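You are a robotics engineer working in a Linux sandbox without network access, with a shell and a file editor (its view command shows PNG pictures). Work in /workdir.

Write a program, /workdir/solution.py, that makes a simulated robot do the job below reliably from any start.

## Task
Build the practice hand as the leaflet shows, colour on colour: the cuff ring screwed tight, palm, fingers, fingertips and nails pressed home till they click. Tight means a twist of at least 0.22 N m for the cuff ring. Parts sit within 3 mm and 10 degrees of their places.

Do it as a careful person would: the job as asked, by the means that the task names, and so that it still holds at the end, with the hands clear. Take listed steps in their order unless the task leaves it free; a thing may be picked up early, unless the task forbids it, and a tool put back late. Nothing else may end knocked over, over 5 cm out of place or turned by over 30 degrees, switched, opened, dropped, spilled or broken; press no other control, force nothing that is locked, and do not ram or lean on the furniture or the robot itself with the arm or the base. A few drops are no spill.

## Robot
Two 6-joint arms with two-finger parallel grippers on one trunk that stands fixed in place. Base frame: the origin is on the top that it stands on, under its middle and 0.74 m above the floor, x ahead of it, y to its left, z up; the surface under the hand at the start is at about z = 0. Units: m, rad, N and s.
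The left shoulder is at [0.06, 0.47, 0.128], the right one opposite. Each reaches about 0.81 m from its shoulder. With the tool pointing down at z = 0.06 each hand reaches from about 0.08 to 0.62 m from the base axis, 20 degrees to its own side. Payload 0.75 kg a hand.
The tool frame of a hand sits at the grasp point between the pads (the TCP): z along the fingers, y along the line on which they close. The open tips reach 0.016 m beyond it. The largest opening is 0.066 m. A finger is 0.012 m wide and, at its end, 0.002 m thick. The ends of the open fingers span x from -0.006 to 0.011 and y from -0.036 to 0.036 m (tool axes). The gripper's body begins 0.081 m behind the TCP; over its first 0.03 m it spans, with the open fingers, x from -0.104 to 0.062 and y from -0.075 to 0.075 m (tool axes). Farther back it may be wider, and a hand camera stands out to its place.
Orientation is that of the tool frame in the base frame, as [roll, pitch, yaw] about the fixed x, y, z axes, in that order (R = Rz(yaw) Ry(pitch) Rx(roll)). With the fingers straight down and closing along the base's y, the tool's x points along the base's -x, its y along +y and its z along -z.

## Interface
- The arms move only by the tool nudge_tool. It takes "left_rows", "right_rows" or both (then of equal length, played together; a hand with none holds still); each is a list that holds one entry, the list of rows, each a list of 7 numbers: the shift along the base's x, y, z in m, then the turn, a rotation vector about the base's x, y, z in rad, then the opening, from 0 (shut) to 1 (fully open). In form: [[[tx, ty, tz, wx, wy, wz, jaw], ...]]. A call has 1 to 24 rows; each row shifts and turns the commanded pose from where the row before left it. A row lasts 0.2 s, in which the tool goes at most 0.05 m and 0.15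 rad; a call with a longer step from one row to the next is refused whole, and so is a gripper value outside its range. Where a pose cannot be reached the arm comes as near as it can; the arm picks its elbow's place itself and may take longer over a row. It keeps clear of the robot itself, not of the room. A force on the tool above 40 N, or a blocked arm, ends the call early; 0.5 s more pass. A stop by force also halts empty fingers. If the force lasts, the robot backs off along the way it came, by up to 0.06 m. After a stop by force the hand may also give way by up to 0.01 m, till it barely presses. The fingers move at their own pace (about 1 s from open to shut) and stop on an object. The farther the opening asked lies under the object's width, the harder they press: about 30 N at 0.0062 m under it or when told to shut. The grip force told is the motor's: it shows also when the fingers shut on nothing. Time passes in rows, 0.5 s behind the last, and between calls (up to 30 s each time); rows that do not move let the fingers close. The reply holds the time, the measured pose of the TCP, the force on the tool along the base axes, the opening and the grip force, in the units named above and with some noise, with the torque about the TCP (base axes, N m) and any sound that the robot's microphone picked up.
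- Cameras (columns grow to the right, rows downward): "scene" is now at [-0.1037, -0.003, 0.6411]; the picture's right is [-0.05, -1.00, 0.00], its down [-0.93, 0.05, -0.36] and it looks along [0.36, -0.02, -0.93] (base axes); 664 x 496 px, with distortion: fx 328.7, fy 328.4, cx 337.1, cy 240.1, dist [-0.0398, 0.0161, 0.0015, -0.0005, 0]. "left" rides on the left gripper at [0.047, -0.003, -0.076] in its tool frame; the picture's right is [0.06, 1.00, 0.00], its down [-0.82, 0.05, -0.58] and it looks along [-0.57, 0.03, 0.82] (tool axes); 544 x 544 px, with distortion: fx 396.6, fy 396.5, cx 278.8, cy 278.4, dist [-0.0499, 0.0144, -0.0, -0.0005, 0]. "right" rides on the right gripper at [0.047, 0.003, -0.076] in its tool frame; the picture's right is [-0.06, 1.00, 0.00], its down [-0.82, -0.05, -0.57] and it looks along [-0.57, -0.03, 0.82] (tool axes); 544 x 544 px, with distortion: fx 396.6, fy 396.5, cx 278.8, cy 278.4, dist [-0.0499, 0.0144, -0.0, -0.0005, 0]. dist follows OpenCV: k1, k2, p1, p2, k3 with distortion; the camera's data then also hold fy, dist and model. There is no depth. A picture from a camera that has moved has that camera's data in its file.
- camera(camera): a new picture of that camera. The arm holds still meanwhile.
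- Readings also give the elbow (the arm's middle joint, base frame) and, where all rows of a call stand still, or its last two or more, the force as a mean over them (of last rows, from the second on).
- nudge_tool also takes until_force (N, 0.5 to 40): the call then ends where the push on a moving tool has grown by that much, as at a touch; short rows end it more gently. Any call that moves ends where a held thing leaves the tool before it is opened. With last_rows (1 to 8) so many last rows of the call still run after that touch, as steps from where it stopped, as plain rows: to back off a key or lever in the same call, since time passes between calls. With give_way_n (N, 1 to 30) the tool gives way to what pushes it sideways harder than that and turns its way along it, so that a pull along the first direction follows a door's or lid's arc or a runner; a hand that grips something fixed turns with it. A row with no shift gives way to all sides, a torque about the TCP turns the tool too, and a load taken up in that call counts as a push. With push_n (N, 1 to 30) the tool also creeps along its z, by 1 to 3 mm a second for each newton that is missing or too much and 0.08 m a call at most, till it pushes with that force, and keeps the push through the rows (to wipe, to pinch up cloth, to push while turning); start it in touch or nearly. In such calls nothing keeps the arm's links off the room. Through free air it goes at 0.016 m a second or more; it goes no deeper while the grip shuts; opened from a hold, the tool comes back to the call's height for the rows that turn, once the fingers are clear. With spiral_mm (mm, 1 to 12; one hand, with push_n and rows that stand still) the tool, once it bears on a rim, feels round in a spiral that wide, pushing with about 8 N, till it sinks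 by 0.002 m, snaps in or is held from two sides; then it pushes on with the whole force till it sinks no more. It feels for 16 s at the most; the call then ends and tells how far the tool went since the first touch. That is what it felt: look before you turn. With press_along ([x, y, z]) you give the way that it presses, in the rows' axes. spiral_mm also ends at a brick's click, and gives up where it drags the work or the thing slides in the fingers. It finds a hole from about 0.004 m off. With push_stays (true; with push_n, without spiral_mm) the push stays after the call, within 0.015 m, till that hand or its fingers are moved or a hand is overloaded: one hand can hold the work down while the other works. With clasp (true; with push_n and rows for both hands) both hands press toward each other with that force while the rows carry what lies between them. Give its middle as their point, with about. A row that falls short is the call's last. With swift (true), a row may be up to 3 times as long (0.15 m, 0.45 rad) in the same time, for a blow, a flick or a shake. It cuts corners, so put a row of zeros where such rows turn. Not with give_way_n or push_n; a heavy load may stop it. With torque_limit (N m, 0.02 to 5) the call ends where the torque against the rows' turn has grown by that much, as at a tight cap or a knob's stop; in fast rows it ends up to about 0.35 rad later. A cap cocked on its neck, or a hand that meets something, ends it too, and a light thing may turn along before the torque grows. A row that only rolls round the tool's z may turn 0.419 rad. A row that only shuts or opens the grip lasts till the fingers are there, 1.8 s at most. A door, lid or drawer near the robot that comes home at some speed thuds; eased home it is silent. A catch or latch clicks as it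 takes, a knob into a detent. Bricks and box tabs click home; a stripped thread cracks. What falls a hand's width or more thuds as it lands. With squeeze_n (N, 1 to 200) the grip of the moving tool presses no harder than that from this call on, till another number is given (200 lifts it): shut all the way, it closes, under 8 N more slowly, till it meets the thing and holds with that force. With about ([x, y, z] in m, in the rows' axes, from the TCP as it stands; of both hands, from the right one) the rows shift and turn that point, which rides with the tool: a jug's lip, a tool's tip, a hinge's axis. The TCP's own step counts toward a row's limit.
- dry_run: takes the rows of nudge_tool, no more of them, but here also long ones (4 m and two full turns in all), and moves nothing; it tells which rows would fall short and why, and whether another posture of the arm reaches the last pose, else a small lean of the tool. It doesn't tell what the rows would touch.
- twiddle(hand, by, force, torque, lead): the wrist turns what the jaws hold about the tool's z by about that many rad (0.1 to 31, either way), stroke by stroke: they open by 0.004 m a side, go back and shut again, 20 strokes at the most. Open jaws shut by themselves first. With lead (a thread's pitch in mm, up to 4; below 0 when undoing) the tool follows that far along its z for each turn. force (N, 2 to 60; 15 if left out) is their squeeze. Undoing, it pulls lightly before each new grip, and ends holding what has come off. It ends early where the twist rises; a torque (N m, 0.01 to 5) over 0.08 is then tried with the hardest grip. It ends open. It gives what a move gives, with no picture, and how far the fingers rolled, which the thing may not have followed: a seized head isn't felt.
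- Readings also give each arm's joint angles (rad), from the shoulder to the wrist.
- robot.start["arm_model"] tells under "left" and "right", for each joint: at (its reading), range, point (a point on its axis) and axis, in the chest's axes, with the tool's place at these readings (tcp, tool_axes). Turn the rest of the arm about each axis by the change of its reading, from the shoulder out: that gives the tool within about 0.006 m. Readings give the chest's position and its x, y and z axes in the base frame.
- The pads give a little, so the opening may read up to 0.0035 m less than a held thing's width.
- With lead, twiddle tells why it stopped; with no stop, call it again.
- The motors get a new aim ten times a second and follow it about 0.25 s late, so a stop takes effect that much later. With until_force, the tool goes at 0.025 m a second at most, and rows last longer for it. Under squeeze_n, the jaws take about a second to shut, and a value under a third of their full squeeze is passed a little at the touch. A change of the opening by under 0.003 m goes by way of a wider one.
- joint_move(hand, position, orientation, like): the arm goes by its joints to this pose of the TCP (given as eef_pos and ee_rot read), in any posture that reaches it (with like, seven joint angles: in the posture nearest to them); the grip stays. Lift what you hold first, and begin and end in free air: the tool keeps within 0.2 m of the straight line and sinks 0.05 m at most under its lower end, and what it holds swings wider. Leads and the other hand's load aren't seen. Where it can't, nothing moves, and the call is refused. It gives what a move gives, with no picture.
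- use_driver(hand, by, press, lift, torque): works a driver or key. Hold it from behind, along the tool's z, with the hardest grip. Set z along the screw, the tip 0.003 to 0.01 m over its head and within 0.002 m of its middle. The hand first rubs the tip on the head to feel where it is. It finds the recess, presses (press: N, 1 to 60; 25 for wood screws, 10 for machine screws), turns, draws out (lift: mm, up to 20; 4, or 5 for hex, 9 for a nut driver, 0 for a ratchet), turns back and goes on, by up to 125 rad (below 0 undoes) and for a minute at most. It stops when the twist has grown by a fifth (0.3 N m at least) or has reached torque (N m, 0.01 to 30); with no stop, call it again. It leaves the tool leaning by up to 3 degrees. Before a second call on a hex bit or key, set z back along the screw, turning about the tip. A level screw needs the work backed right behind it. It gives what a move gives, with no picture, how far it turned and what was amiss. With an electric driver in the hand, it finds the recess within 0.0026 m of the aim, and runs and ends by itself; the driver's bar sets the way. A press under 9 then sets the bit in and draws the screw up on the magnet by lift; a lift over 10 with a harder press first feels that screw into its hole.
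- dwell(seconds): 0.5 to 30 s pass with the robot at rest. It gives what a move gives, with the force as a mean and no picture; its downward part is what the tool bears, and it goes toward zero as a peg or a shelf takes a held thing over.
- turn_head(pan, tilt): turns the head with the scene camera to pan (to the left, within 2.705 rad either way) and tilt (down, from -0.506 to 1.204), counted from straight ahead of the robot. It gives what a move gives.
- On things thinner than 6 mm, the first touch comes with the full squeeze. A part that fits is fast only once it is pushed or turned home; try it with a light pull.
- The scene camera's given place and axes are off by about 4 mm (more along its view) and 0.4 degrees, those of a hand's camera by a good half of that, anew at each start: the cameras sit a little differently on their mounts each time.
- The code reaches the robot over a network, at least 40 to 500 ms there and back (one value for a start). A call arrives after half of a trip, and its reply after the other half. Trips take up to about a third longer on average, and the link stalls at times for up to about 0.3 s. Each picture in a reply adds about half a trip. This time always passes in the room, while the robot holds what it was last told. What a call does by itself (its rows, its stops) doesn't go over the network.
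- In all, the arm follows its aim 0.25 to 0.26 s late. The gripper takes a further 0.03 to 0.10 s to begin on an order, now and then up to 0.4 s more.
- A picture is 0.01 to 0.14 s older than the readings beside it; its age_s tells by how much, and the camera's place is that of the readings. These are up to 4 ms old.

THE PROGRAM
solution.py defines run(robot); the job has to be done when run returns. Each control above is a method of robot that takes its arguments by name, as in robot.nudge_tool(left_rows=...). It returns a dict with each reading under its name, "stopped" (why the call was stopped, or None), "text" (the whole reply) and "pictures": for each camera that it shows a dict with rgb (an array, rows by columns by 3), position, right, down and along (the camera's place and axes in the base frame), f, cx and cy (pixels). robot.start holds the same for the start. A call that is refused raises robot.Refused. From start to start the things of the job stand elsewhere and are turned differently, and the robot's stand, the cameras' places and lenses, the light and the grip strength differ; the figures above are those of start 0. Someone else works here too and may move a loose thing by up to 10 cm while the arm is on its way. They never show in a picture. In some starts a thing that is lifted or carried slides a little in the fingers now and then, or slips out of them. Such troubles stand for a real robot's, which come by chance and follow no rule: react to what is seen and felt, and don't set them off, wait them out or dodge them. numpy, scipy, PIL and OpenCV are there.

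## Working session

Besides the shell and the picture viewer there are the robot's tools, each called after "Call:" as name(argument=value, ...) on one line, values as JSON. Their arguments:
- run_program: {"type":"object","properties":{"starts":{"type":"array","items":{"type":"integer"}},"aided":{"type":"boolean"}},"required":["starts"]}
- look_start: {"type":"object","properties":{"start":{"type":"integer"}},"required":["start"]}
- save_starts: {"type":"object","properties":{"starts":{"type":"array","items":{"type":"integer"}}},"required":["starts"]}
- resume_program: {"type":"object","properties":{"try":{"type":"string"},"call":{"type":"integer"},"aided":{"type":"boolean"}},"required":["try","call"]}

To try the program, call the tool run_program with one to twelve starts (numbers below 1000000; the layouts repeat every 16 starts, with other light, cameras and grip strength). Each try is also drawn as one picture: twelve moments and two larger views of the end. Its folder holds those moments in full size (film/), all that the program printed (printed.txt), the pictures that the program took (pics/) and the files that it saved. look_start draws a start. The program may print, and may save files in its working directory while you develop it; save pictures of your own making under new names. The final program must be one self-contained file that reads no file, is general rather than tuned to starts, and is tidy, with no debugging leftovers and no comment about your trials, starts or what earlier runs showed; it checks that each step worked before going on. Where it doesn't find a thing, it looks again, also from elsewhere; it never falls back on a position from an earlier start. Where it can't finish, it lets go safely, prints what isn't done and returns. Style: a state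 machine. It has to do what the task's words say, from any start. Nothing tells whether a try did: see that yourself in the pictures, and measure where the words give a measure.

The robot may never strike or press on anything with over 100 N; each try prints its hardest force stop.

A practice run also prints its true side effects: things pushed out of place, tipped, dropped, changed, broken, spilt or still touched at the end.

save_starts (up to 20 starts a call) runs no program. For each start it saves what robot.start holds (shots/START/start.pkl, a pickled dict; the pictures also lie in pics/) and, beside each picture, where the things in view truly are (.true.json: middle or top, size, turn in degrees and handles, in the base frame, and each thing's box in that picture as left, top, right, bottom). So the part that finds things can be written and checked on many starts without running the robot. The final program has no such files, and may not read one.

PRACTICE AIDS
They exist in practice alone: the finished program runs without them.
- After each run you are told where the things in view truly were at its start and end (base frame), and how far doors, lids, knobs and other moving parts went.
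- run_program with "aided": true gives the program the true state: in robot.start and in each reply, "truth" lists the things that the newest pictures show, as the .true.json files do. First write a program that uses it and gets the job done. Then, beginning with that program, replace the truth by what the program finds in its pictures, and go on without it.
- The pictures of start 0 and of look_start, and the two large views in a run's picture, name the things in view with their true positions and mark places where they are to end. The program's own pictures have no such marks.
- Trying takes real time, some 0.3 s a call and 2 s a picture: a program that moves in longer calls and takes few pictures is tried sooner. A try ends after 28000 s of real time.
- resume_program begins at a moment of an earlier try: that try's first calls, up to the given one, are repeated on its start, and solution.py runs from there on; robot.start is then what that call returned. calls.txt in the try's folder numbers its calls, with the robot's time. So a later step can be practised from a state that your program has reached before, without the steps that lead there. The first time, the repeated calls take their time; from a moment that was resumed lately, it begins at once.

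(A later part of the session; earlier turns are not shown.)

Call:
run_program(starts=[2010,2011,2012,2013,2014,2015,2016,2017,2018,2019], aided=false)

```text
start 2010: the program ran to its end; ended at 1134 s after 756 calls; force stops 0; side effects: none; picture: runs/056_start2010/film.png
truly, at the start (base frame, m): practice hand base middle [0.298, 0.005, 0.019], turned 52.0 degrees; wrist piece middle [0.101, 0.191, 0.025], turned -48.0 degrees; cuff ring middle [0.027, -0.16, 0.008], turned 116.0 degrees; palm piece middle [0.367, -0.291, 0.013], turned -108.0 degrees; red-banded finger middle [0.339, 0.416, 0.019], turned 73.0 degrees; red-banded fingertip middle [0.419, 0.253, 0.018], turned 0.0 degrees; red nail tip middle [0.187, -0.256, 0.03], turned -90.0 degrees; yellow-banded finger middle [0.13, 0.056, 0.025], turned -77.0 degrees; yellow-banded fingertip middle [0.189, 0.379, 0.02], turned 87.0 degrees; yellow nail tip middle [0.188, -0.352, 0.03], turned -90.0 degrees; green-banded finger middle [0.112, 0.299, 0.027], turned -157.0 degrees; green-banded fingertip middle [0.335, 0.163, 0.022], turned 112.0 degrees; green nail tip middle [0.187, -0.208, 0.03], turned -90.0 degrees; blue-banded finger middle [0.111, -0.05, 0.026], turned 151.0 degrees; blue-banded fingertip middle [0.16, 0.01, 0.021], turned -170.0 degrees; blue nail tip middle [0.187, -0.16, 0.03], turned -90.0 degrees
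truly, at the end (base frame, m): practice hand base middle [0.3, 0.006, 0.019], turned 25.0 degrees; wrist piece middle [0.3, 0.006, 0.05], turned 24.0 degrees; cuff ring middle [0.3, 0.006, 0.026], turned -95.0 degrees; palm piece middle [0.285, 0.0, 0.117], turned 24.0 degrees; red-banded finger middle [0.238, -0.022, 0.131], turned 24.0 degrees; red-banded fingertip middle [0.236, -0.024, 0.159], turned 25.0 degrees; red nail tip middle [0.239, -0.029, 0.172], turned 26.0 degrees; yellow-banded finger middle [0.267, -0.009, 0.183], turned 24.0 degrees; yellow-banded fingertip middle [0.265, -0.01, 0.219], turned 24.0 degrees; yellow nail tip middle [0.268, -0.015, 0.234], turned 25.0 degrees; green-banded finger middle [0.29, 0.001, 0.189], turned 24.0 degrees; green-banded fingertip middle [0.29, 0.001, 0.229], turned 24.0 degrees; green nail tip middle [0.293, -0.004, 0.247], turned 24.0 degrees; blue-banded finger middle [0.313, 0.012, 0.184], turned 25.0 degrees; blue-banded fingertip middle [0.314, 0.012, 0.221], turned 23.0 degrees; blue nail tip middle [0.316, 0.007, 0.237], turned 23.0 degrees
The hand is built.

start 2011: the program ran to its end; ended at 1281 s after 882 calls; force stops 0; side effects: none; picture: runs/056_start2011/film.png
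truly, at the start (base frame, m): practice hand base middle [0.21, -0.086, 0.019], turned -89.0 degrees; wrist piece middle [0.084, 0.143, 0.025], turned 101.0 degrees; cuff ring middle [0.111, -0.294, 0.008], turned -179.0 degrees; palm piece middle [0.406, -0.345, 0.013], turned -137.0 degrees; red-banded finger middle [0.322, -0.143, 0.019], turned -125.0 degrees; red-banded fingertip middle [0.421, 0.235, 0.018], turned 45.0 degrees; red nail tip middle [0.244, -0.317, 0.03], turned -93.0 degrees; yellow-banded finger middle [0.414, 0.294, 0.025], turned -93.0 degrees; yellow-banded fingertip middle [0.367, 0.04, 0.02], turned 71.0 degrees; yellow nail tip middle [0.239, -0.413, 0.03], turned -93.0 degrees; green-banded finger middle [0.153, 0.019, 0.027], turned 98.0 degrees; green-banded fingertip middle [0.177, 0.116, 0.032], turned 38.0 degrees; green nail tip middle [0.247, -0.269, 0.03], turned -93.0 degrees; blue-banded finger middle [0.287, 0.31, 0.036], turned -164.0 degrees; blue-banded fingertip middle [0.089, -0.027, 0.021], turned 5.0 degrees; blue nail tip middle [0.25, -0.221, 0.03], turned -93.0 degrees
truly, at the end (base frame, m): practice hand base middle [0.25, -0.052, 0.019], turned -30.0 degrees; wrist piece middle [0.25, -0.052, 0.05], turned -30.0 degrees; cuff ring middle [0.25, -0.052, 0.026], turned -63.0 degrees; palm piece middle [0.237, -0.043, 0.117], turned -31.0 degrees; red-banded finger middle [0.191, -0.018, 0.131], turned -31.0 degrees; red-banded fingertip middle [0.189, -0.016, 0.159], turned -30.0 degrees; red nail tip middle [0.185, -0.022, 0.173], turned -30.0 degrees; yellow-banded finger middle [0.219, -0.034, 0.183], turned -31.0 degrees; yellow-banded fingertip middle [0.217, -0.033, 0.219], turned -31.0 degrees;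 yellow nail tip middle [0.214, -0.038, 0.235], turned -31.0 degrees; green-banded finger middle [0.241, -0.047, 0.189], turned -31.0 degrees; green-banded fingertip middle [0.24, -0.047, 0.229], turned -31.0 degrees; green nail tip middle [0.237, -0.051, 0.246], turned -30.0 degrees; blue-banded finger middle [0.262, -0.06, 0.184], turned -31.0 degrees; blue-banded fingertip middle [0.264, -0.06, 0.221], turned -31.0 degrees; blue nail tip middle [0.261, -0.066, 0.238], turned -30.0 degrees
the base: the base is not where it was
the green finger: the green finger is not where it was
the green finger: the green finger is not where it was
the green nail: the right arm was stopped: stopped in row 8 (right hand): the held thing left the tool; the commanded pose is now the measured one
The hand is built.

start 2012: the program ran to its end; ended at 1214 s after 789 calls; force stops 0; side effects: none; picture: runs/056_start2012/film.png
truly, at the start (base frame, m): practice hand base middle [0.092, -0.229, 0.019], turned 93.0 degrees; wrist piece middle [0.137, 0.161, 0.025], turned 122.0 degrees; cuff ring middle [0.388, -0.252, 0.008], turned 116.0 degrees; palm piece middle [0.362, -0.392, 0.014], turned 72.0 degrees; red-banded finger middle [0.359, 0.318, 0.019], turned 48.0 degrees; red-banded fingertip middle [0.053, 0.227, 0.018], turned -162.0 degrees; red nail tip middle [0.199, -0.276, 0.03], turned -91.0 degrees; yellow-banded finger middle [0.387, 0.374, 0.025], turned -21.0 degrees; yellow-banded fingertip middle [0.237, -0.009, 0.02], turned 88.0 degrees; yellow nail tip middle [0.197, -0.372, 0.03], turned -91.0 degrees; green-banded finger middle [0.121, -0.001, 0.027], turned 130.0 degrees; green-banded fingertip middle [0.067, 0.184, 0.022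], turned 4.0 degrees; green nail tip middle [0.2, -0.228, 0.03], turned -91.0 degrees; blue-banded finger middle [0.178, -0.012, 0.026], turned 60.0 degrees; blue-banded fingertip middle [0.138, 0.343, 0.021], turned 100.0 degrees; blue nail tip middle [0.201, -0.18, 0.03], turned -91.0 degrees
truly, at the end (base frame, m): practice hand base middle [0.09, -0.23, 0.019], turned -87.0 degrees; wrist piece middle [0.09, -0.23, 0.05], turned -87.0 degrees; cuff ring middle [0.09, -0.23, 0.026], turned -177.0 degrees; palm piece middle [0.09, -0.214, 0.117], turned -86.0 degrees; red-banded finger middle [0.085, -0.162, 0.131], turned -87.0 degrees; red-banded fingertip middle [0.085, -0.159, 0.159], turned -87.0 degrees; red nail tip middle [0.079, -0.159, 0.173], turned -86.0 degrees; yellow-banded finger middle [0.087, -0.193, 0.183], turned -88.0 degrees; yellow-banded fingertip middle [0.087, -0.191, 0.219], turned -87.0 degrees; yellow nail tip middle [0.081, -0.191, 0.234], turned -86.0 degrees; green-banded finger middle [0.089, -0.219, 0.189], turned -87.0 degrees; green-banded fingertip middle [0.089, -0.218, 0.229], turned -86.0 degrees; green nail tip middle [0.083, -0.218, 0.246], turned -87.0 degrees; blue-banded finger middle [0.091, -0.244, 0.184], turned -87.0 degrees; blue-banded fingertip middle [0.091, -0.245, 0.221], turned -86.0 degrees; blue nail tip middle [0.085, -0.245, 0.237], turned -85.0 degrees
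The hand is built.

start 2013: the program ran to its end; ended at 1258 s after 698 calls; force stops 0; side effects: none; picture: runs/056_start2013/film.png
truly, at the start (base frame, m): practice hand base middle [0.224, 0.016, 0.019], turned 167.0 degrees; wrist piece middle [0.269, 0.457, 0.025], turned -34.0 degrees; cuff ring middle [-0.007, -0.17, 0.008], turned 152.0 degrees; palm piece middle [0.25, -0.321, 0.065], turned -169.0 degrees; red-banded finger middle [0.145, 0.13, 0.019], turned 134.0 degrees; red-banded fingertip middle [0.18, 0.247, 0.028], turned -180.0 degrees; red nail tip middle [0.173, -0.242, 0.03], turned -95.0 degrees; yellow-banded finger middle [0.186, 0.368, 0.035], turned 95.0 degrees; yellow-banded fingertip middle [0.001, 0.327, 0.02], turned 51.0 degrees; yellow nail tip middle [0.164, -0.338, 0.03], turned -95.0 degrees; green-banded finger middle [0.212, 0.303, 0.037], turned -73.0 degrees; green-banded fingertip middle [-0.006, 0.259, 0.022], turned -28.0 degrees; green nail tip middle [0.178, -0.195, 0.03], turned -95.0 degrees; blue-banded finger middle [0.065, 0.088, 0.026], turned -31.0 degrees; blue-banded fingertip middle [0.069, 0.037, 0.021], turned 76.0 degrees; blue nail tip middle [0.182, -0.147, 0.03], turned -95.0 degrees
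truly, at the end (base frame, m): practice hand base middle [0.228, 0.017, 0.019], turned 24.0 degrees; wrist piece middle [0.228, 0.017, 0.05], turned 24.0 degrees; cuff ring middle [0.228, 0.017, 0.026], turned -21.0 degrees; palm piece middle [0.213, 0.012, 0.117], turned 23.0 degrees; red-banded finger middle [0.165, -0.01, 0.131], turned 23.0 degrees; red-banded fingertip middle [0.163, -0.011, 0.159], turned 25.0 degrees; red nail tip middle [0.166, -0.017, 0.172], turned 26.0 degrees; yellow-banded finger middle [0.195, 0.003, 0.183], turned 23.0 degrees; yellow-banded fingertip middle [0.193, 0.002, 0.219], turned 23.0 degrees; yellow nail tip middle [0.195, -0.004, 0.234], turned 25.0 degrees; green-banded finger middle [0.218, 0.013, 0.189], turned 23.0 degrees; green-banded fingertip middle [0.217, 0.012, 0.229], turned 22.0 degrees; green nail tip middle [0.219, 0.007, 0.246], turned 23.0 degrees; blue-banded finger middle [0.241, 0.023, 0.184], turned 23.0 degrees; blue-banded fingertip middle [0.242, 0.023, 0.221], turned 24.0 degrees; blue nail tip middle [0.244, 0.017, 0.237], turned 24.0 degrees
The hand is built.

start 2014: the program ran to its end; ended at 1099 s after 788 calls; force stops 0; side effects: none; picture: runs/056_start2014/film.png
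truly, at the start (base frame, m): practice hand base middle [0.229, -0.015, 0.019], turned -87.0 degrees; wrist piece middle [0.017, 0.242, 0.025], turned 124.0 degrees; cuff ring middle [0.063, -0.283, 0.008], turned -13.0 degrees; palm piece middle [0.289, -0.287, 0.055], turned 49.0 degrees; red-banded finger middle [0.121, 0.047, 0.019], turned 84.0 degrees; red-banded fingertip middle [0.286, 0.156, 0.028], turned -65.0 degrees; red nail tip middle [0.156, -0.28, 0.03], turned -94.0 degrees; yellow-banded finger middle [0.179, 0.108, 0.025], turned 150.0 degrees; yellow-banded fingertip middle [0.165, 0.212, 0.008], turned 90.0 degrees; yellow nail tip middle [0.15, -0.375, 0.03], turned -94.0 degrees; green-banded finger middle [0.344, 0.092, 0.027], turned 177.0 degrees; green-banded fingertip middle [0.336, 0.432, 0.022], turned -109.0 degrees; green nail tip middle [0.16, -0.232, 0.03], turned -94.0 degrees; blue-banded finger middle [0.298, 0.078, 0.026], turned -153.0 degrees; blue-banded fingertip middle [0.058, 0.085, 0.021], turned 126.0 degrees; blue nail tip middle [0.164, -0.184, 0.03], turned -94.0 degrees
truly, at the end (base frame, m): practice hand base middle [0.234, -0.015, 0.019], turned 50.0 degrees; wrist piece middle [0.234, -0.015, 0.05], turned 50.0 degrees; cuff ring middle [0.234, -0.015, 0.026], turned -24.0 degrees; palm piece middle [0.222, -0.027, 0.117], turned 50.0 degrees; red-banded finger middle [0.189, -0.068, 0.131], turned 50.0 degrees; red-banded fingertip middle [0.188, -0.07, 0.159], turned 48.0 degrees; red nail tip middle [0.193, -0.074, 0.172], turned 50.0 degrees; yellow-banded finger middle [0.21, -0.043, 0.183], turned 50.0 degrees; yellow-banded fingertip middle [0.209, -0.045, 0.219], turned 49.0 degrees; yellow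 nail tip middle [0.213, -0.049, 0.234], turned 50.0 degrees; green-banded finger middle [0.227, -0.024, 0.189], turned 50.0 degrees; green-banded fingertip middle [0.226, -0.024, 0.229], turned 49.0 degrees; green nail tip middle [0.23, -0.028, 0.247], turned 50.0 degrees; blue-banded finger middle [0.243, -0.005, 0.184], turned 50.0 degrees; blue-banded fingertip middle [0.244, -0.004, 0.221], turned 49.0 degrees; blue nail tip middle [0.248, -0.007, 0.237], turned 50.0 degrees
the yellow tip: the yellow tip is not where it was
The hand is built.

start 2015: the program ran to its end; ended at 1107 s after 786 calls; force stops 0; side effects: none; picture: runs/056_start2015/film.png
truly, at the start (base frame, m): practice hand base middle [0.203, -0.024, 0.019], turned 91.0 degrees; wrist piece middle [0.061, 0.153, 0.025], turned -155.0 degrees; cuff ring middle [0.128, -0.218, 0.008], turned 164.0 degrees; palm piece middle [0.341, -0.055, 0.055], turned 26.0 degrees; red-banded finger middle [0.143, 0.346, 0.019], turned -120.0 degrees; red-banded fingertip middle [0.328, 0.31, 0.018], turned -121.0 degrees; red nail tip middle [0.301, -0.267, 0.03], turned -82.0 degrees; yellow-banded finger middle [0.093, 0.056, 0.025], turned -6.0 degrees; yellow-banded fingertip middle [0.37, 0.386, 0.02], turned 54.0 degrees; yellow nail tip middle [0.314, -0.362, 0.03], turned -82.0 degrees; green-banded finger middle [0.132, 0.279, 0.027], turned -120.0 degrees; green-banded fingertip middle [0.206, 0.296, 0.032], turned -11.0 degrees; green nail tip middle [0.295, -0.219, 0.03], turned -82.0 degrees; blue-banded finger middle [0.363, 0.267, 0.026], turned -91.0 degrees; blue-banded fingertip middle [0.033, 0.225, 0.021], turned 28.0 degrees; blue nail tip middle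 [0.288, -0.172, 0.03], turned -82.0 degrees
truly, at the end (base frame, m): practice hand base middle [0.202, -0.024, 0.019], turned -33.0 degrees; wrist piece middle [0.202, -0.024, 0.05], turned -33.0 degrees; cuff ring middle [0.202, -0.024, 0.026], turned -62.0 degrees; palm piece middle [0.189, -0.015, 0.117], turned -33.0 degrees; red-banded finger middle [0.145, 0.013, 0.131], turned -33.0 degrees; red-banded fingertip middle [0.142, 0.015, 0.159], turned -32.0 degrees; red nail tip middle [0.139, 0.01, 0.172], turned -32.0 degrees; yellow-banded finger middle [0.171, -0.004, 0.183], turned -33.0 degrees; yellow-banded fingertip middle [0.17, -0.003, 0.219], turned -33.0 degrees; yellow nail tip middle [0.167, -0.008, 0.235], turned -31.0 degrees; green-banded finger middle [0.193, -0.018, 0.189], turned -33.0 degrees; green-banded fingertip middle [0.192, -0.018, 0.229], turned -32.0 degrees; green nail tip middle [0.189, -0.023, 0.247], turned -32.0 degrees; blue-banded finger middle [0.214, -0.032, 0.184], turned -33.0 degrees; blue-banded fingertip middle [0.215, -0.033, 0.221], turned -32.0 degrees; blue nail tip middle [0.213, -0.038, 0.238], turned -31.0 degrees
the blue nail: the right arm was stopped: stopped in row 1 (right hand): the held thing left the tool; the commanded pose is now the measured one
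The hand is built.

start 2016: the program ran to its end; ended at 1243 s after 716 calls; force stops 0; side effects: none; picture: runs/056_start2016/film.png
truly, at the start (base frame, m): practice hand base middle [0.161, -0.006, 0.019], turned 76.0 degrees; wrist piece middle [0.105, 0.125, 0.025], turned 120.0 degrees; cuff ring middle [0.31, -0.044, 0.008], turned 93.0 degrees; palm piece middle [0.065, -0.289, 0.055], turned -166.0 degrees; red-banded finger middle [0.054, 0.218, 0.019], turned 170.0 degrees; red-banded fingertip middle [0.148, 0.193, 0.018], turned -58.0 degrees; red nail tip middle [0.229, -0.234, 0.03], turned -88.0 degrees; yellow-banded finger middle [0.263, 0.134, 0.035], turned 67.0 degrees; yellow-banded fingertip middle [0.199, 0.234, 0.03], turned -155.0 degrees; yellow nail tip middle [0.232, -0.33, 0.03], turned -88.0 degrees; green-banded finger middle [0.35, 0.019, 0.027], turned 103.0 degrees; green-banded fingertip middle [0.348, 0.207, 0.022], turned 138.0 degrees; green nail tip middle [0.228, -0.186, 0.03], turned -88.0 degrees; blue-banded finger middle [0.374, 0.389, 0.026], turned 104.0 degrees; blue-banded fingertip middle [0.351, 0.058, 0.021], turned 96.0 degrees; blue nail tip middle [0.226, -0.138, 0.03], turned -88.0 degrees
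truly, at the end (base frame, m): practice hand base middle [0.16, -0.007, 0.019], turned 15.0 degrees; wrist piece middle [0.161, -0.007, 0.05], turned 15.0 degrees; cuff ring middle [0.16, -0.007, 0.026], turned -177.0 degrees; palm piece middle [0.145, -0.01, 0.117], turned 15.0 degrees; red-banded finger middle [0.095, -0.025, 0.131], turned 15.0 degrees; red-banded fingertip middle [0.092, -0.026, 0.159], turned 17.0 degrees; red nail tip middle [0.095, -0.032, 0.173], turned 19.0 degrees; yellow-banded finger middle [0.126, -0.017, 0.183], turned 15.0 degrees; yellow-banded fingertip middle [0.123, -0.017, 0.219], turned 15.0 degrees; yellow nail tip middle [0.125, -0.023, 0.234], turned 14.0 degrees; green-banded finger middle [0.15, -0.01, 0.189], turned 15.0 degrees; green-banded fingertip middle [0.15, -0.01, 0.229], turned 15.0 degrees; green nail tip middle [0.15, -0.016, 0.246], turned 16.0 degrees; blue-banded finger middle [0.174, -0.004, 0.184], turned 14.0 degrees; blue-banded fingertip middle [0.176, -0.004, 0.221], turned 15.0 degrees; blue nail tip middle [0.176, -0.009, 0.237], turned 14.0 degrees
The hand is built.

start 2017: the program ran to its end; ended at 1068 s after 827 calls; force stops 0; side effects: none; picture: runs/056_start2017/film.png
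truly, at the start (base frame, m): practice hand base middle [0.25, 0.002, 0.019], turned -44.0 degrees; wrist piece middle [0.019, 0.181, 0.025], turned 35.0 degrees; cuff ring middle [0.078, -0.312, 0.008], turned -67.0 degrees; palm piece middle [0.351, -0.262, 0.055], turned -95.0 degrees; red-banded finger middle [0.37, 0.191, 0.019], turned -16.0 degrees; red-banded fingertip middle [0.165, 0.119, 0.018], turned -79.0 degrees; red nail tip middle [0.162, -0.278, 0.03], turned -93.0 degrees; yellow-banded finger middle [0.06, 0.295, 0.025], turned 18.0 degrees; yellow-banded fingertip middle [0.365, -0.074, 0.02], turned 157.0 degrees; yellow nail tip middle [0.157, -0.374, 0.03], turned -93.0 degrees; green-banded finger middle [0.089, 0.23, 0.027], turned 77.0 degrees; green-banded fingertip middle [0.33, 0.389, 0.022], turned 131.0 degrees; green nail tip middle [0.165, -0.23, 0.03], turned -93.0 degrees; blue-banded finger middle [0.362, 0.3, 0.026], turned 88.0 degrees; blue-banded fingertip middle [0.102, 0.03, 0.021], turned 52.0 degrees; blue nail tip middle [0.168, -0.182, 0.03], turned -93.0 degrees
truly, at the end (base frame, m): practice hand base middle [0.251, 0.001, 0.019], turned 62.0 degrees; wrist piece middle [0.252, 0.001, 0.05], turned 62.0 degrees; cuff ring middle [0.251, 0.001, 0.026], turned 41.0 degrees; palm piece middle [0.243, -0.012, 0.117], turned 62.0 degrees; red-banded finger middle [0.219, -0.059, 0.131], turned 62.0 degrees; red-banded fingertip middle [0.218, -0.062, 0.159], turned 60.0 degrees; red nail tip middle [0.224, -0.065, 0.173], turned 62.0 degrees; yellow-banded finger middle [0.234, -0.031, 0.183], turned 62.0 degrees; yellow-banded fingertip middle [0.233, -0.033, 0.219], turned 62.0 degrees; yellow nail tip middle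 [0.238, -0.036, 0.234], turned 63.0 degrees; green-banded finger middle [0.246, -0.009, 0.189], turned 62.0 degrees; green-banded fingertip middle [0.246, -0.009, 0.229], turned 62.0 degrees; green nail tip middle [0.251, -0.013, 0.248], turned 63.0 degrees; blue-banded finger middle [0.258, 0.013, 0.184], turned 61.0 degrees; blue-banded fingertip middle [0.259, 0.014, 0.221], turned 62.0 degrees; blue nail tip middle [0.264, 0.012, 0.237], turned 61.0 degrees
The hand is built.

start 2018: the program ran to its end; ended at 1089 s after 699 calls; force stops 0; side effects: none; picture: runs/056_start2018/film.png
truly, at the start (base frame, m): practice hand base middle [0.128, 0.052, 0.019], turned 1.0 degrees; wrist piece middle [0.248, 0.138, 0.025], turned 176.0 degrees; cuff ring middle [0.342, 0.307, 0.008], turned -101.0 degrees; palm piece middle [0.01, 0.251, 0.055], turned 69.0 degrees; red-banded finger middle [0.231, -0.282, 0.019], turned 123.0 degrees; red-banded fingertip middle [0.262, -0.235, 0.018], turned 112.0 degrees; red nail tip middle [0.165, 0.259, 0.03], turned 87.0 degrees; yellow-banded finger middle [0.096, -0.228, 0.035], turned -65.0 degrees; yellow-banded fingertip middle [0.014, -0.135, 0.02], turned 50.0 degrees; yellow nail tip middle [0.169, 0.355, 0.03], turned 87.0 degrees; green-banded finger middle [0.029, 0.109, 0.027], turned 41.0 degrees; green-banded fingertip middle [0.169, -0.037, 0.022], turned -103.0 degrees; green nail tip middle [0.162, 0.211, 0.03], turned 87.0 degrees; blue-banded finger middle [0.266, 0.069, 0.026], turned 66.0 degrees; blue-banded fingertip middle [0.251, -0.114, 0.021], turned -71.0 degrees; blue nail tip middle [0.16, 0.164, 0.03], turned 87.0 degrees
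truly, at the end (base frame, m): practice hand base middle [0.128, 0.053, 0.019], turned 32.0 degrees; wrist piece middle [0.128, 0.053, 0.05], turned 32.0 degrees; cuff ring middle [0.128, 0.053, 0.026], turned -161.0 degrees; palm piece middle [0.114, 0.045, 0.117], turned 32.0 degrees; red-banded finger middle [0.071, 0.016, 0.131], turned 32.0 degrees; red-banded fingertip middle [0.068, 0.015, 0.159], turned 32.0 degrees; red nail tip middle [0.072, 0.009, 0.173], turned 33.0 degrees; yellow-banded finger middle [0.097, 0.033, 0.183], turned 33.0 degrees; yellow-banded fingertip middle [0.096, 0.032, 0.219], turned 33.0 degrees; yellow nail tip middle [0.098, 0.027, 0.235], turned 33.0 degrees; green-banded finger middle [0.119, 0.047, 0.189], turned 32.0 degrees; green-banded fingertip middle [0.118, 0.047, 0.229], turned 34.0 degrees; green nail tip middle [0.121, 0.041, 0.246], turned 32.0 degrees; blue-banded finger middle [0.14, 0.06, 0.184], turned 32.0 degrees; blue-banded fingertip middle [0.141, 0.061, 0.221], turned 32.0 degrees; blue nail tip middle [0.145, 0.056, 0.237], turned 32.0 degrees
The hand is built.

start 2019: the program ran to its end; ended at 1073 s after 752 calls; force stops 0; side effects: none; picture: runs/056_start2019/film.png
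truly, at the start (base frame, m): practice hand base middle [0.272, 0.008, 0.019], turned -141.0 degrees; wrist piece middle [0.145, 0.127, 0.025], turned 6.0 degrees; cuff ring middle [0.156, -0.235, 0.008], turned 127.0 degrees; palm piece middle [0.228, -0.476, 0.055], turned 117.0 degrees; red-banded finger middle [0.469, 0.326, 0.019], turned -142.0 degrees; red-banded fingertip middle [0.354, 0.22, 0.018], turned 85.0 degrees; red nail tip middle [0.229, -0.23, 0.03], turned -90.0 degrees; yellow-banded finger middle [0.018, 0.294, 0.025], turned -117.0 degrees; yellow-banded fingertip middle [-0.004, 0.186, 0.02], turned 48.0 degrees; yellow nail tip middle [0.23, -0.326, 0.03], turned -90.0 degrees; green-banded finger middle [0.339, 0.259, 0.009], turned 83.0 degrees; green-banded fingertip middle [0.105, 0.256, 0.022], turned 88.0 degrees; green nail tip middle [0.23, -0.182, 0.03], turned -90.0 degrees; blue-banded finger middle [0.362, 0.408, 0.026], turned -139.0 degrees; blue-banded fingertip middle [0.283, 0.421, 0.021], turned -31.0 degrees; blue nail tip middle [0.23, -0.134, 0.03], turned -90.0 degrees
truly, at the end (base frame, m): practice hand base middle [0.273, 0.008, 0.019], turned -80.0 degrees; wrist piece middle [0.273, 0.008, 0.05], turned -80.0 degrees; cuff ring middle [0.273, 0.008, 0.026], turned 108.0 degrees; palm piece middle [0.271, 0.024, 0.117], turned -80.0 degrees; red-banded finger middle [0.261, 0.075, 0.131], turned -80.0 degrees; red-banded fingertip middle [0.26, 0.078, 0.159], turned -79.0 degrees; red nail tip middle [0.254, 0.077, 0.172], turned -79.0 degrees; yellow-banded finger middle [0.267, 0.044, 0.183], turned -80.0 degrees; yellow-banded fingertip middle [0.266, 0.046, 0.219], turned -80.0 degrees; yellow nail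 tip middle [0.261, 0.045, 0.234], turned -78.0 degrees; green-banded finger middle [0.271, 0.019, 0.189], turned -81.0 degrees; green-banded fingertip middle [0.271, 0.02, 0.229], turned -80.0 degrees; green nail tip middle [0.265, 0.019, 0.247], turned -80.0 degrees; blue-banded finger middle [0.276, -0.006, 0.184], turned -81.0 degrees; blue-banded fingertip middle [0.276, -0.007, 0.221], turned -81.0 degrees; blue nail tip middle [0.27, -0.008, 0.238], turned -80.0 degrees
The hand is built.
```

```bash
cd /workdir; cat fin.py fin2.py; python3 fin.py '056*'; python3 fin2.py '056*'; for r in runs/056_*; do echo == $r; grep -ciE "snap|click" $r/calls.txt; grep -iE "thud|crack" $r/calls.txt | cut -c1-200; done; head -5 runs/056_start2011/calls.txt | cut -c1-250
```

```text
"""fin.py RUNGLOB: last scene frame zoomed on the hand + the last hand-camera picture"""
import glob,sys,re,os,cv2,numpy as np
tiles=[]
for d in sorted(glob.glob('/workdir/runs/'+sys.argv[1])):
    f=sorted(glob.glob(d+'/film/11_*.png'))[0]
    im=cv2.imread(f); s=im.astype(int)
    skin=((s[...,2]-s[...,0]>35)&(s[...,2]>110)).astype(np.uint8)
    h,w=skin.shape; m=np.zeros_like(skin); m[int(h*.25):int(h*.6),int(w*.33):int(w*.72)]=1
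    n,l,st,c=cv2.connectedComponentsWithStats(skin*m)
    k=1+st[1:,4].argmax(); x,y=c[k].astype(int)
    t=cv2.resize(im[max(y-60,0):y+60,x-60:x+60],(380,380),interpolation=cv2.INTER_CUBIC)
    cv2.putText(t,d[-4:],(4,18),0,.6,(0,255,255),2); tiles.append(t)
while len(tiles)%5: tiles.append(np.zeros_like(tiles[0]))
cv2.imwrite('/workdir/v/m.png',np.vstack([np.hstack(tiles[i:i+5]) for i in range(0,len(tiles),5)]))
"""fin2.py RUNGLOB: for each run, the late hand-camera picture with most purple beside skin and blue/green"""
import glob,sys,cv2,numpy as np
tiles=[]
for d in sorted(glob.glob('/workdir/runs/'+sys.argv[1])):
    F=sorted([f for f in glob.glob(d+'/pics/*.png') if 'scene' not in f],key=lambda f:int(f.split('/')[-1].split('_')[0]))[-34:]
    best=(0,None,None)
    for f in F:
        im=cv2.imread(f); hsv=cv2.cvtColor(im,cv2.COLOR_BGR2HSV)
        p=((hsv[...,0]>128)&(hsv[...,0]<158)&(hsv[...,1]>90)&(hsv[...,2]>40)).astype(np.uint8)
        skin=((hsv[...,0]<16)&(hsv[...,1]>60)&(hsv[...,1]<150)&(hsv[...,2]>80)).astype(np.uint8)
        n,l,st,c=cv2.connectedComponentsWithStats(p)
        if n<2: continue
        k=1+st[1:,4].argmax(); x,y=c[k].astype(int)
        near=skin[max(y-70,0):y+70,max(x-70,0):x+70].sum()
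        dark=(hsv[max(y-40,0):y+40,max(x-30,0):x+30,2]<45).mean()
        s=min(st[k,4],1500)*min(near,5000)*(1-dark)**4
        if s>best[0]: best=(s,f,(x,y))
    im=cv2.copyMakeBorder(cv2.imread(best[1]),150,150,150,150,0); x,y=best[2]
    t=cv2.resize(cv2.rotate(im[y+10:y+230,x+40:x+260],cv2.ROTATE_180),(380,380),interpolation=cv2.INTER_CUBIC)
    cv2.putText(t,d[-4:]+' '+best[1].split('/')[-1][:-4],(4,18),0,.6,(0,255,255),2); tiles.append(t)
while len(tiles)%5: tiles.append(np.zeros_like(tiles[0]))
cv2.imwrite('/workdir/v/p.png',np.vstack([np.hstack(tiles[i:i+5]) for i in range(0,len(tiles),5)]))
== runs/056_start2010
0
== runs/056_start2011
0
== runs/056_start2012
0
== runs/056_start2013
0
== runs/056_start2014
0
== runs/056_start2015
0
== runs/056_start2016
0
== runs/056_start2017
0
== runs/056_start2018
0
== runs/056_start2019
0
1 0.1 s camera
2 1.7 s joint_move
3 1.8 s camera
4 3.4 s joint_move
5 5.9 s nudge_tool
```

View /workdir/v/m.png

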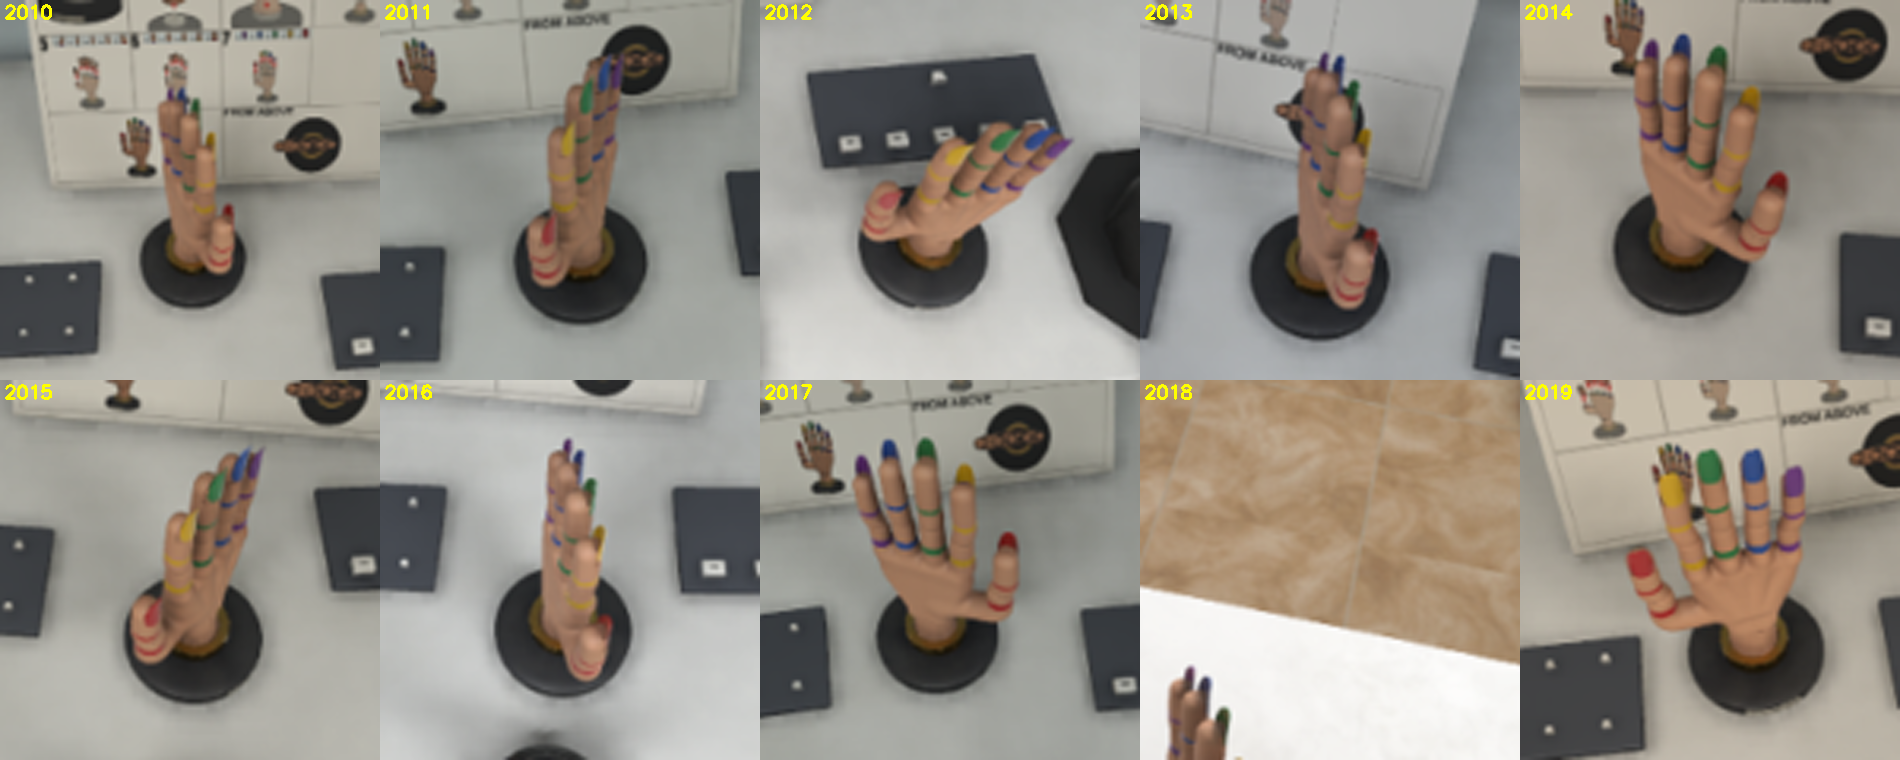

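View /workdir/v/p.png

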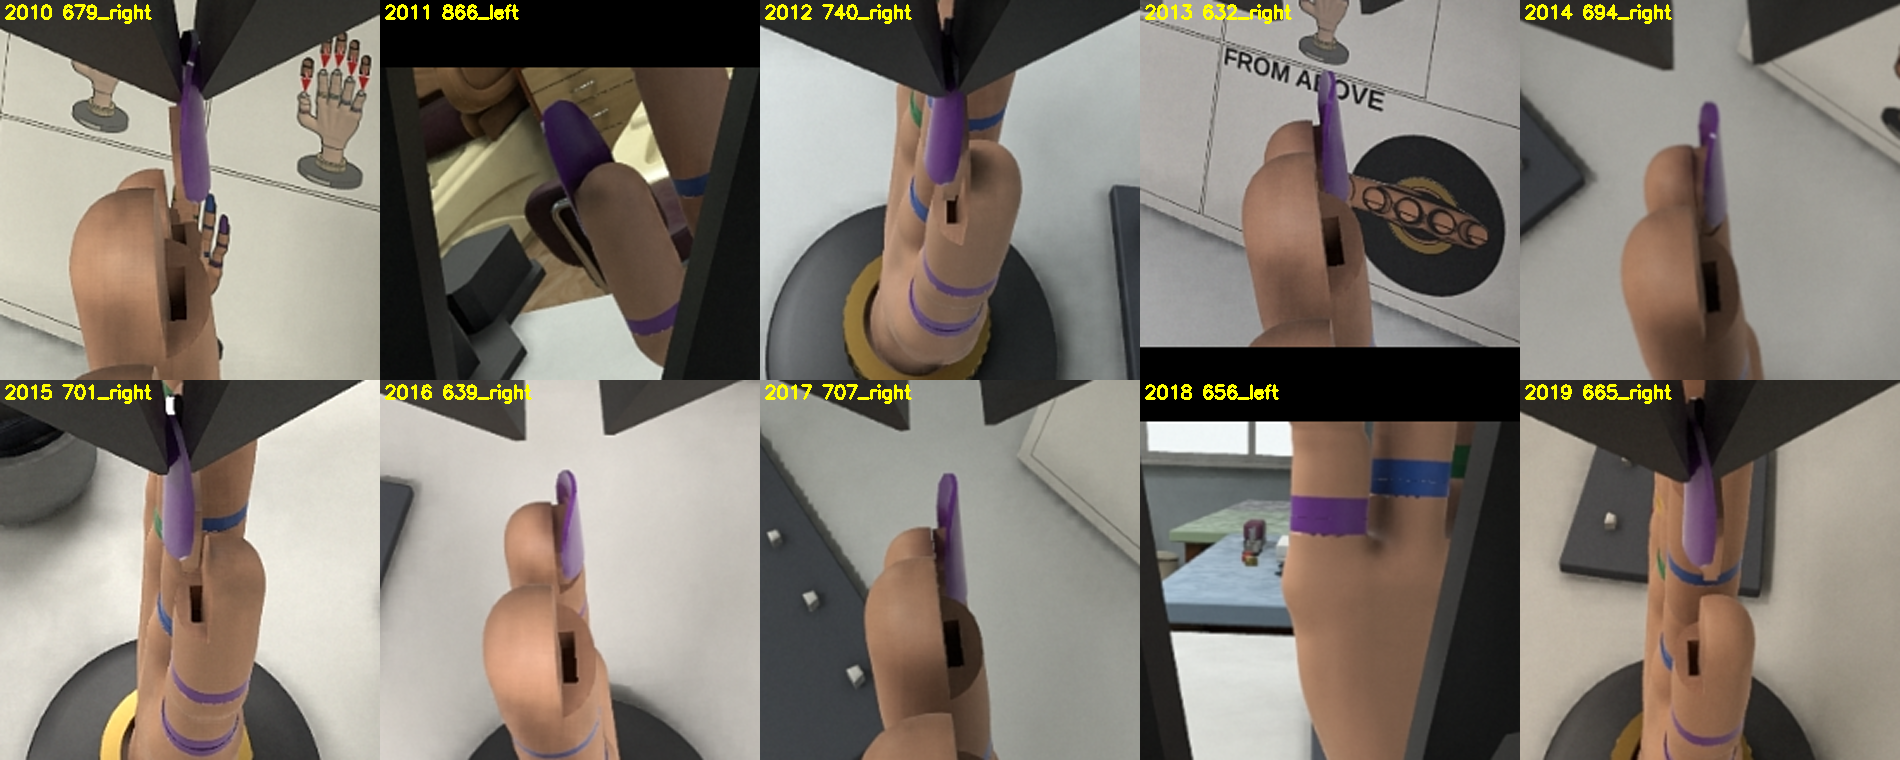

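```bash
cd /workdir && ls runs/056_start2011/pics | grep png | awk -F_ '$1<140' | sort -n | tr '\n' ' '; echo; sed -n 60,112p runs/056_start2011/calls.txt | tr '\n' ';'; echo; ls runs/056_start2011/film runs/056_start2018/film; cat pm.py
```

```text
000_left.png 000_right.png 000_scene.png 001_left.png 003_right.png 008_scene.png 011_left.png 015_right.png 018_scene.png 021_right.png 024_right.png 026_right.png 029_right.png 031_right.png 035_left.png 038_left.png 042_left.png 044_left.png 047_left.png 049_left.png 052_left.png 056_left.png 058_left.png 061_left.png 063_left.png 066_left.png 072_right.png 076_right.png 079_right.png 081_right.png 083_right.png 085_right.png 087_right.png 090_scene.png 093_right.png 095_right.png 100_scene.png 102_right.png 105_right.png 108_right.png 110_right.png 122_right.png 126_left.png 128_left.png 136_left.png 138_left.png 
60 155.9 s nudge_tool;61 156.0 s camera;62 157.4 s nudge_tool;63 157.5 s camera;64 159.7 s nudge_tool;65 159.8 s camera;66 161.9 s nudge_tool;67 162.0 s camera;68 163.3 s nudge_tool;69 163.4 s camera;70 166.2 s nudge_tool;71 166.3 s camera;72 193.8 s nudge_tool;73 193.9 s camera;74 195.2 s nudge_tool;75 195.3 s camera;76 196.3 s nudge_tool;77 197.3 s nudge_tool;78 198.8 s nudge_tool;79 203.0 s nudge_tool;80 203.1 s camera;81 208.7 s nudge_tool;82 208.8 s camera;83 213.9 s nudge_tool;84 214.1 s camera;85 232.6 s nudge_tool;86 232.7 s camera;87 233.9 s nudge_tool;88 234.0 s camera;89 235.0 s nudge_tool;90 235.8 s nudge_tool;91 236.6 s nudge_tool;92 238.0 s nudge_tool;93 238.8 s nudge_tool;94 242.7 s nudge_tool;95 243.4 s nudge_tool;96 244.7 s nudge_tool;97 245.7 s nudge_tool;98 246.7 s nudge_tool;99 246.8 s camera;100 251.6 s nudge_tool;101 252.4 s joint_move;102 256.4 s nudge_tool;103 256.5 s camera;104 258.0 s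 nudge_tool;105 258.1 s camera;106 259.0 s nudge_tool;107 259.8 s nudge_tool;108 260.6 s nudge_tool;109 261.8 s nudge_tool;110 262.8 s nudge_tool;111 263.9 s nudge_tool;112 264.0 s camera;
runs/056_start2011/film:
00_0s.png
01_34s.png
02_98s.png
03_156s.png
04_233s.png
05_328s.png
06_505s.png
07_697s.png
08_787s.png
09_919s.png
10_1124s.png
11_1281s.png

runs/056_start2018/film:
00_0s.png
01_39s.png
02_67s.png
03_127s.png
04_183s.png
05_261s.png
06_362s.png
07_454s.png
08_627s.png
09_856s.png
10_951s.png
11_1089s.png
"""pm.py RUN n n n ...: montage of the program's own pictures"""
import sys,glob,numpy as np
from PIL import Image,ImageDraw
run=glob.glob('/workdir/runs/'+sys.argv[1])[0]; a=sys.argv[2:]; size=400; cols=4; crop=None
if '-s' in a: k=a.index('-s'); size=int(a[k+1]); del a[k:k+2]
if '-c' in a: k=a.index('-c'); cols=int(a[k+1]); del a[k:k+2]
if '-z' in a: k=a.index('-z'); crop=[int(x) for x in a[k+1].split(',')]; del a[k:k+2]
F=sorted(glob.glob(run+'/pics/*.png'),key=lambda f:int(f.split('/')[-1].split('_')[0])); N=[int(f.split('/')[-1].split('_')[0]) for f in F]; pick=[]
for x in a:
    lo,hi=(x.split('-')+[x])[:2]; pick+=[f for f,n in zip(F,N) if int(lo)<=n<=int(hi)]
out=Image.new('RGB',(size*min(cols,len(pick)),size*-(-len(pick)//cols)))
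for k,f in enumerate(pick):
    im=Image.open(f).convert('RGB')
    if crop: im=im.crop(crop)
    if 'scene' not in f: im=im.rotate(180)
    im=im.resize((size,size),Image.LANCZOS); ImageDraw.Draw(im).text((3,3),f.split('/')[-1][:-4],fill=(255,255,0)); out.paste(im,(size*(k%cols),size*(k//cols)))
out.save('/workdir/v/m.png')
```

View /workdir/runs/056_start2018/film.png

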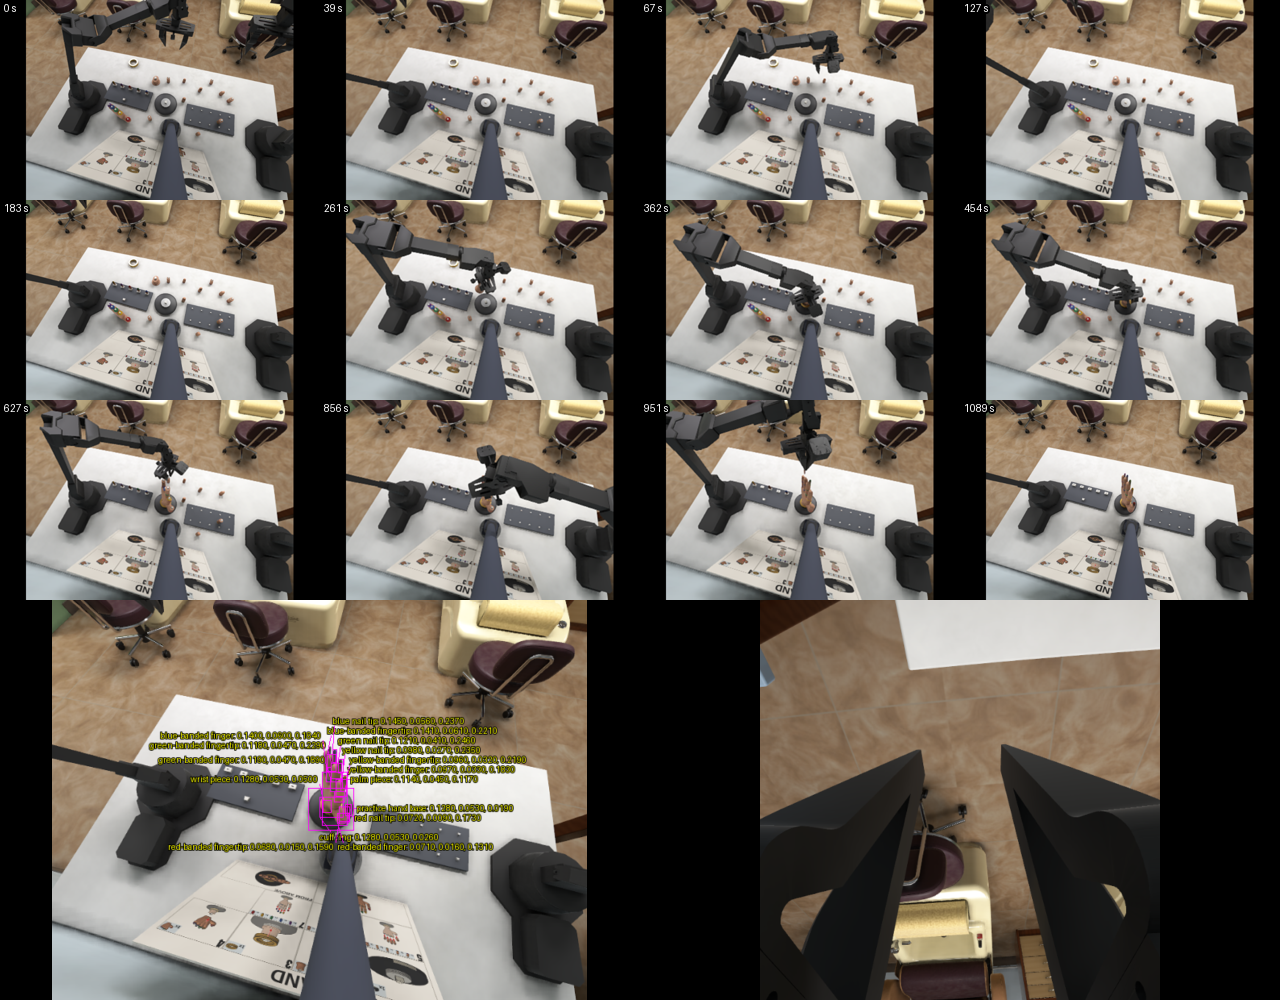

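```bash
cd /workdir && python3 pm.py 056_start2011 18 72-105 -c 6 -s 320; cp v/m.png v/a.png; ls runs/056_start2011/pics | grep scene.png | tr '\n' ' '; echo; ls runs/056_start2014/pics | grep scene.png | tr '\n' ' '; echo; ls runs/056_start2015/pics | grep scene.png | tr '\n' ' '
```

```text
000_scene.png 008_scene.png 018_scene.png 090_scene.png 100_scene.png 470_scene.png 522_scene.png 817_scene.png 841_scene.png 
000_scene.png 008_scene.png 018_scene.png 090_scene.png 572_scene.png 
000_scene.png 008_scene.png 018_scene.png 090_scene.png 094_scene.png 732_scene.png 738_scene.png 
```

View /workdir/v/a.png

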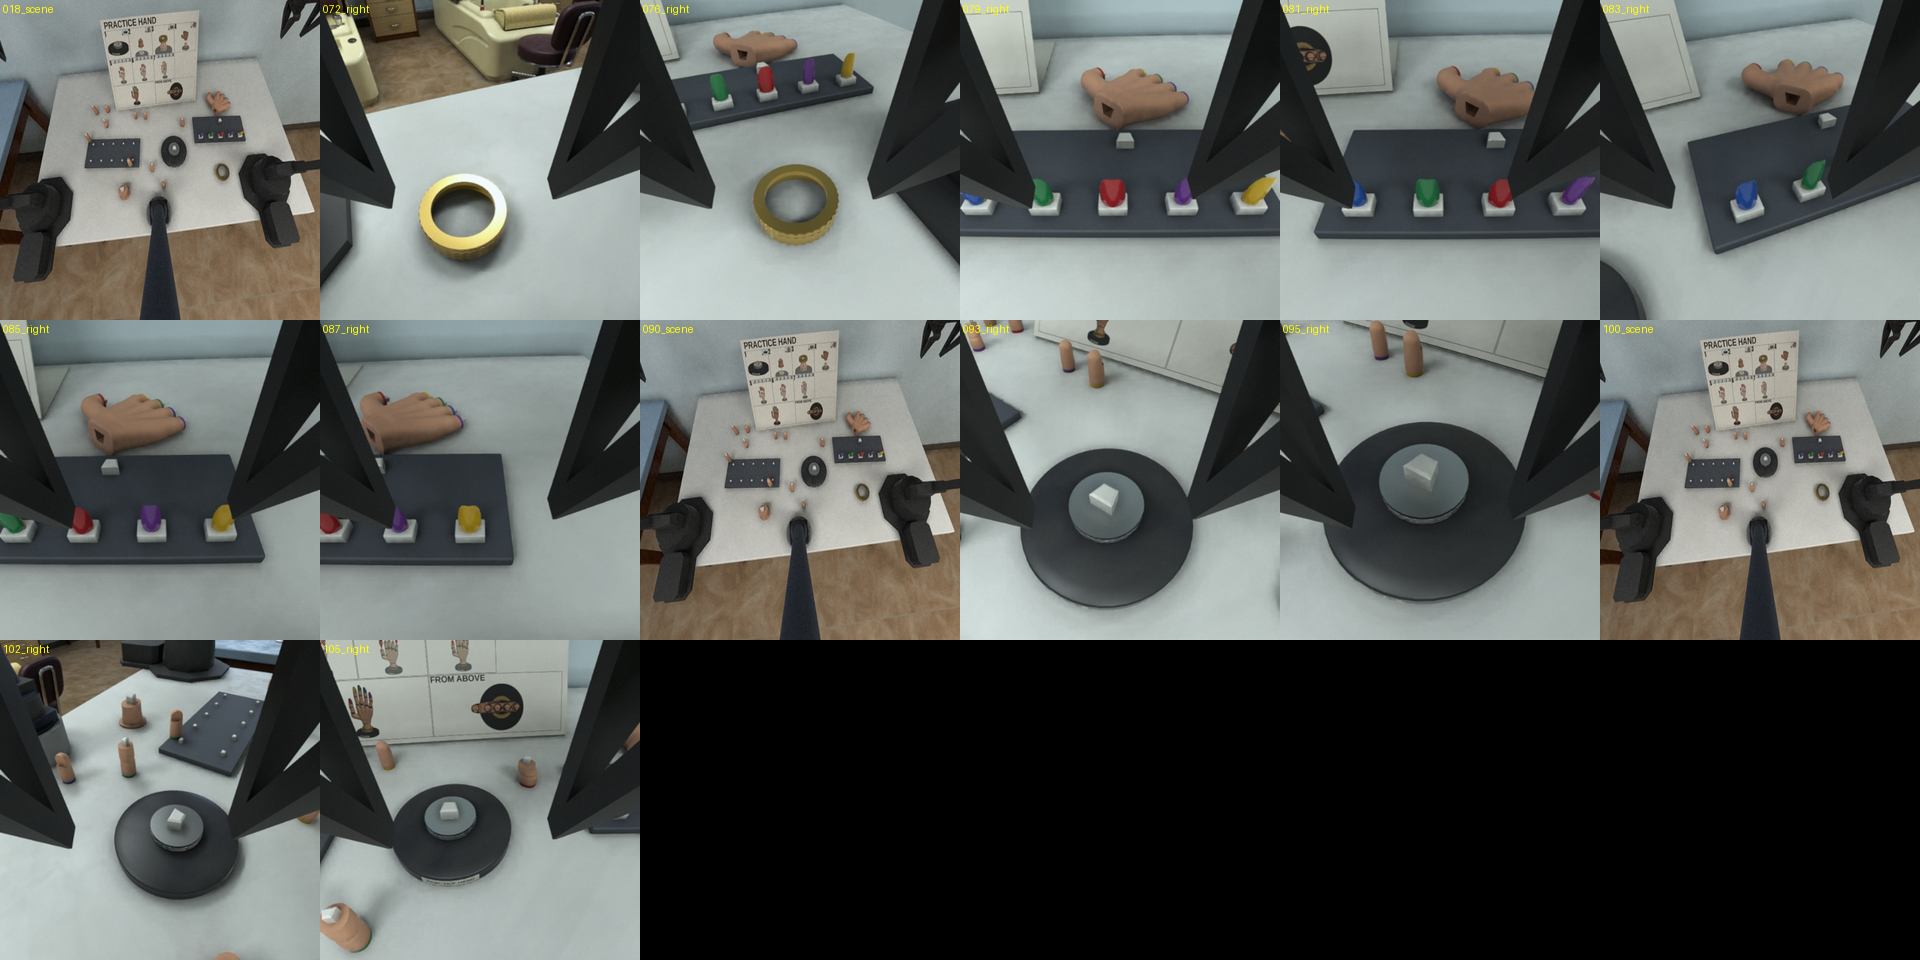

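```bash
cd /workdir && python3 pm.py 056_start2011 440-545 -c 8 -s 240; cp v/m.png v/a.png; python3 pm.py 056_start2014 535-600 -c 8 -s 240; cp v/m.png v/b.png; python3 pm.py 056_start2015 715-786 -c 8 -s 240; cp v/m.png v/c.png;  python3 pm.py 056_start2011 800-882 -c 8 -s 240; cp v/m.png v/d.png
```

```text
(no output)
```

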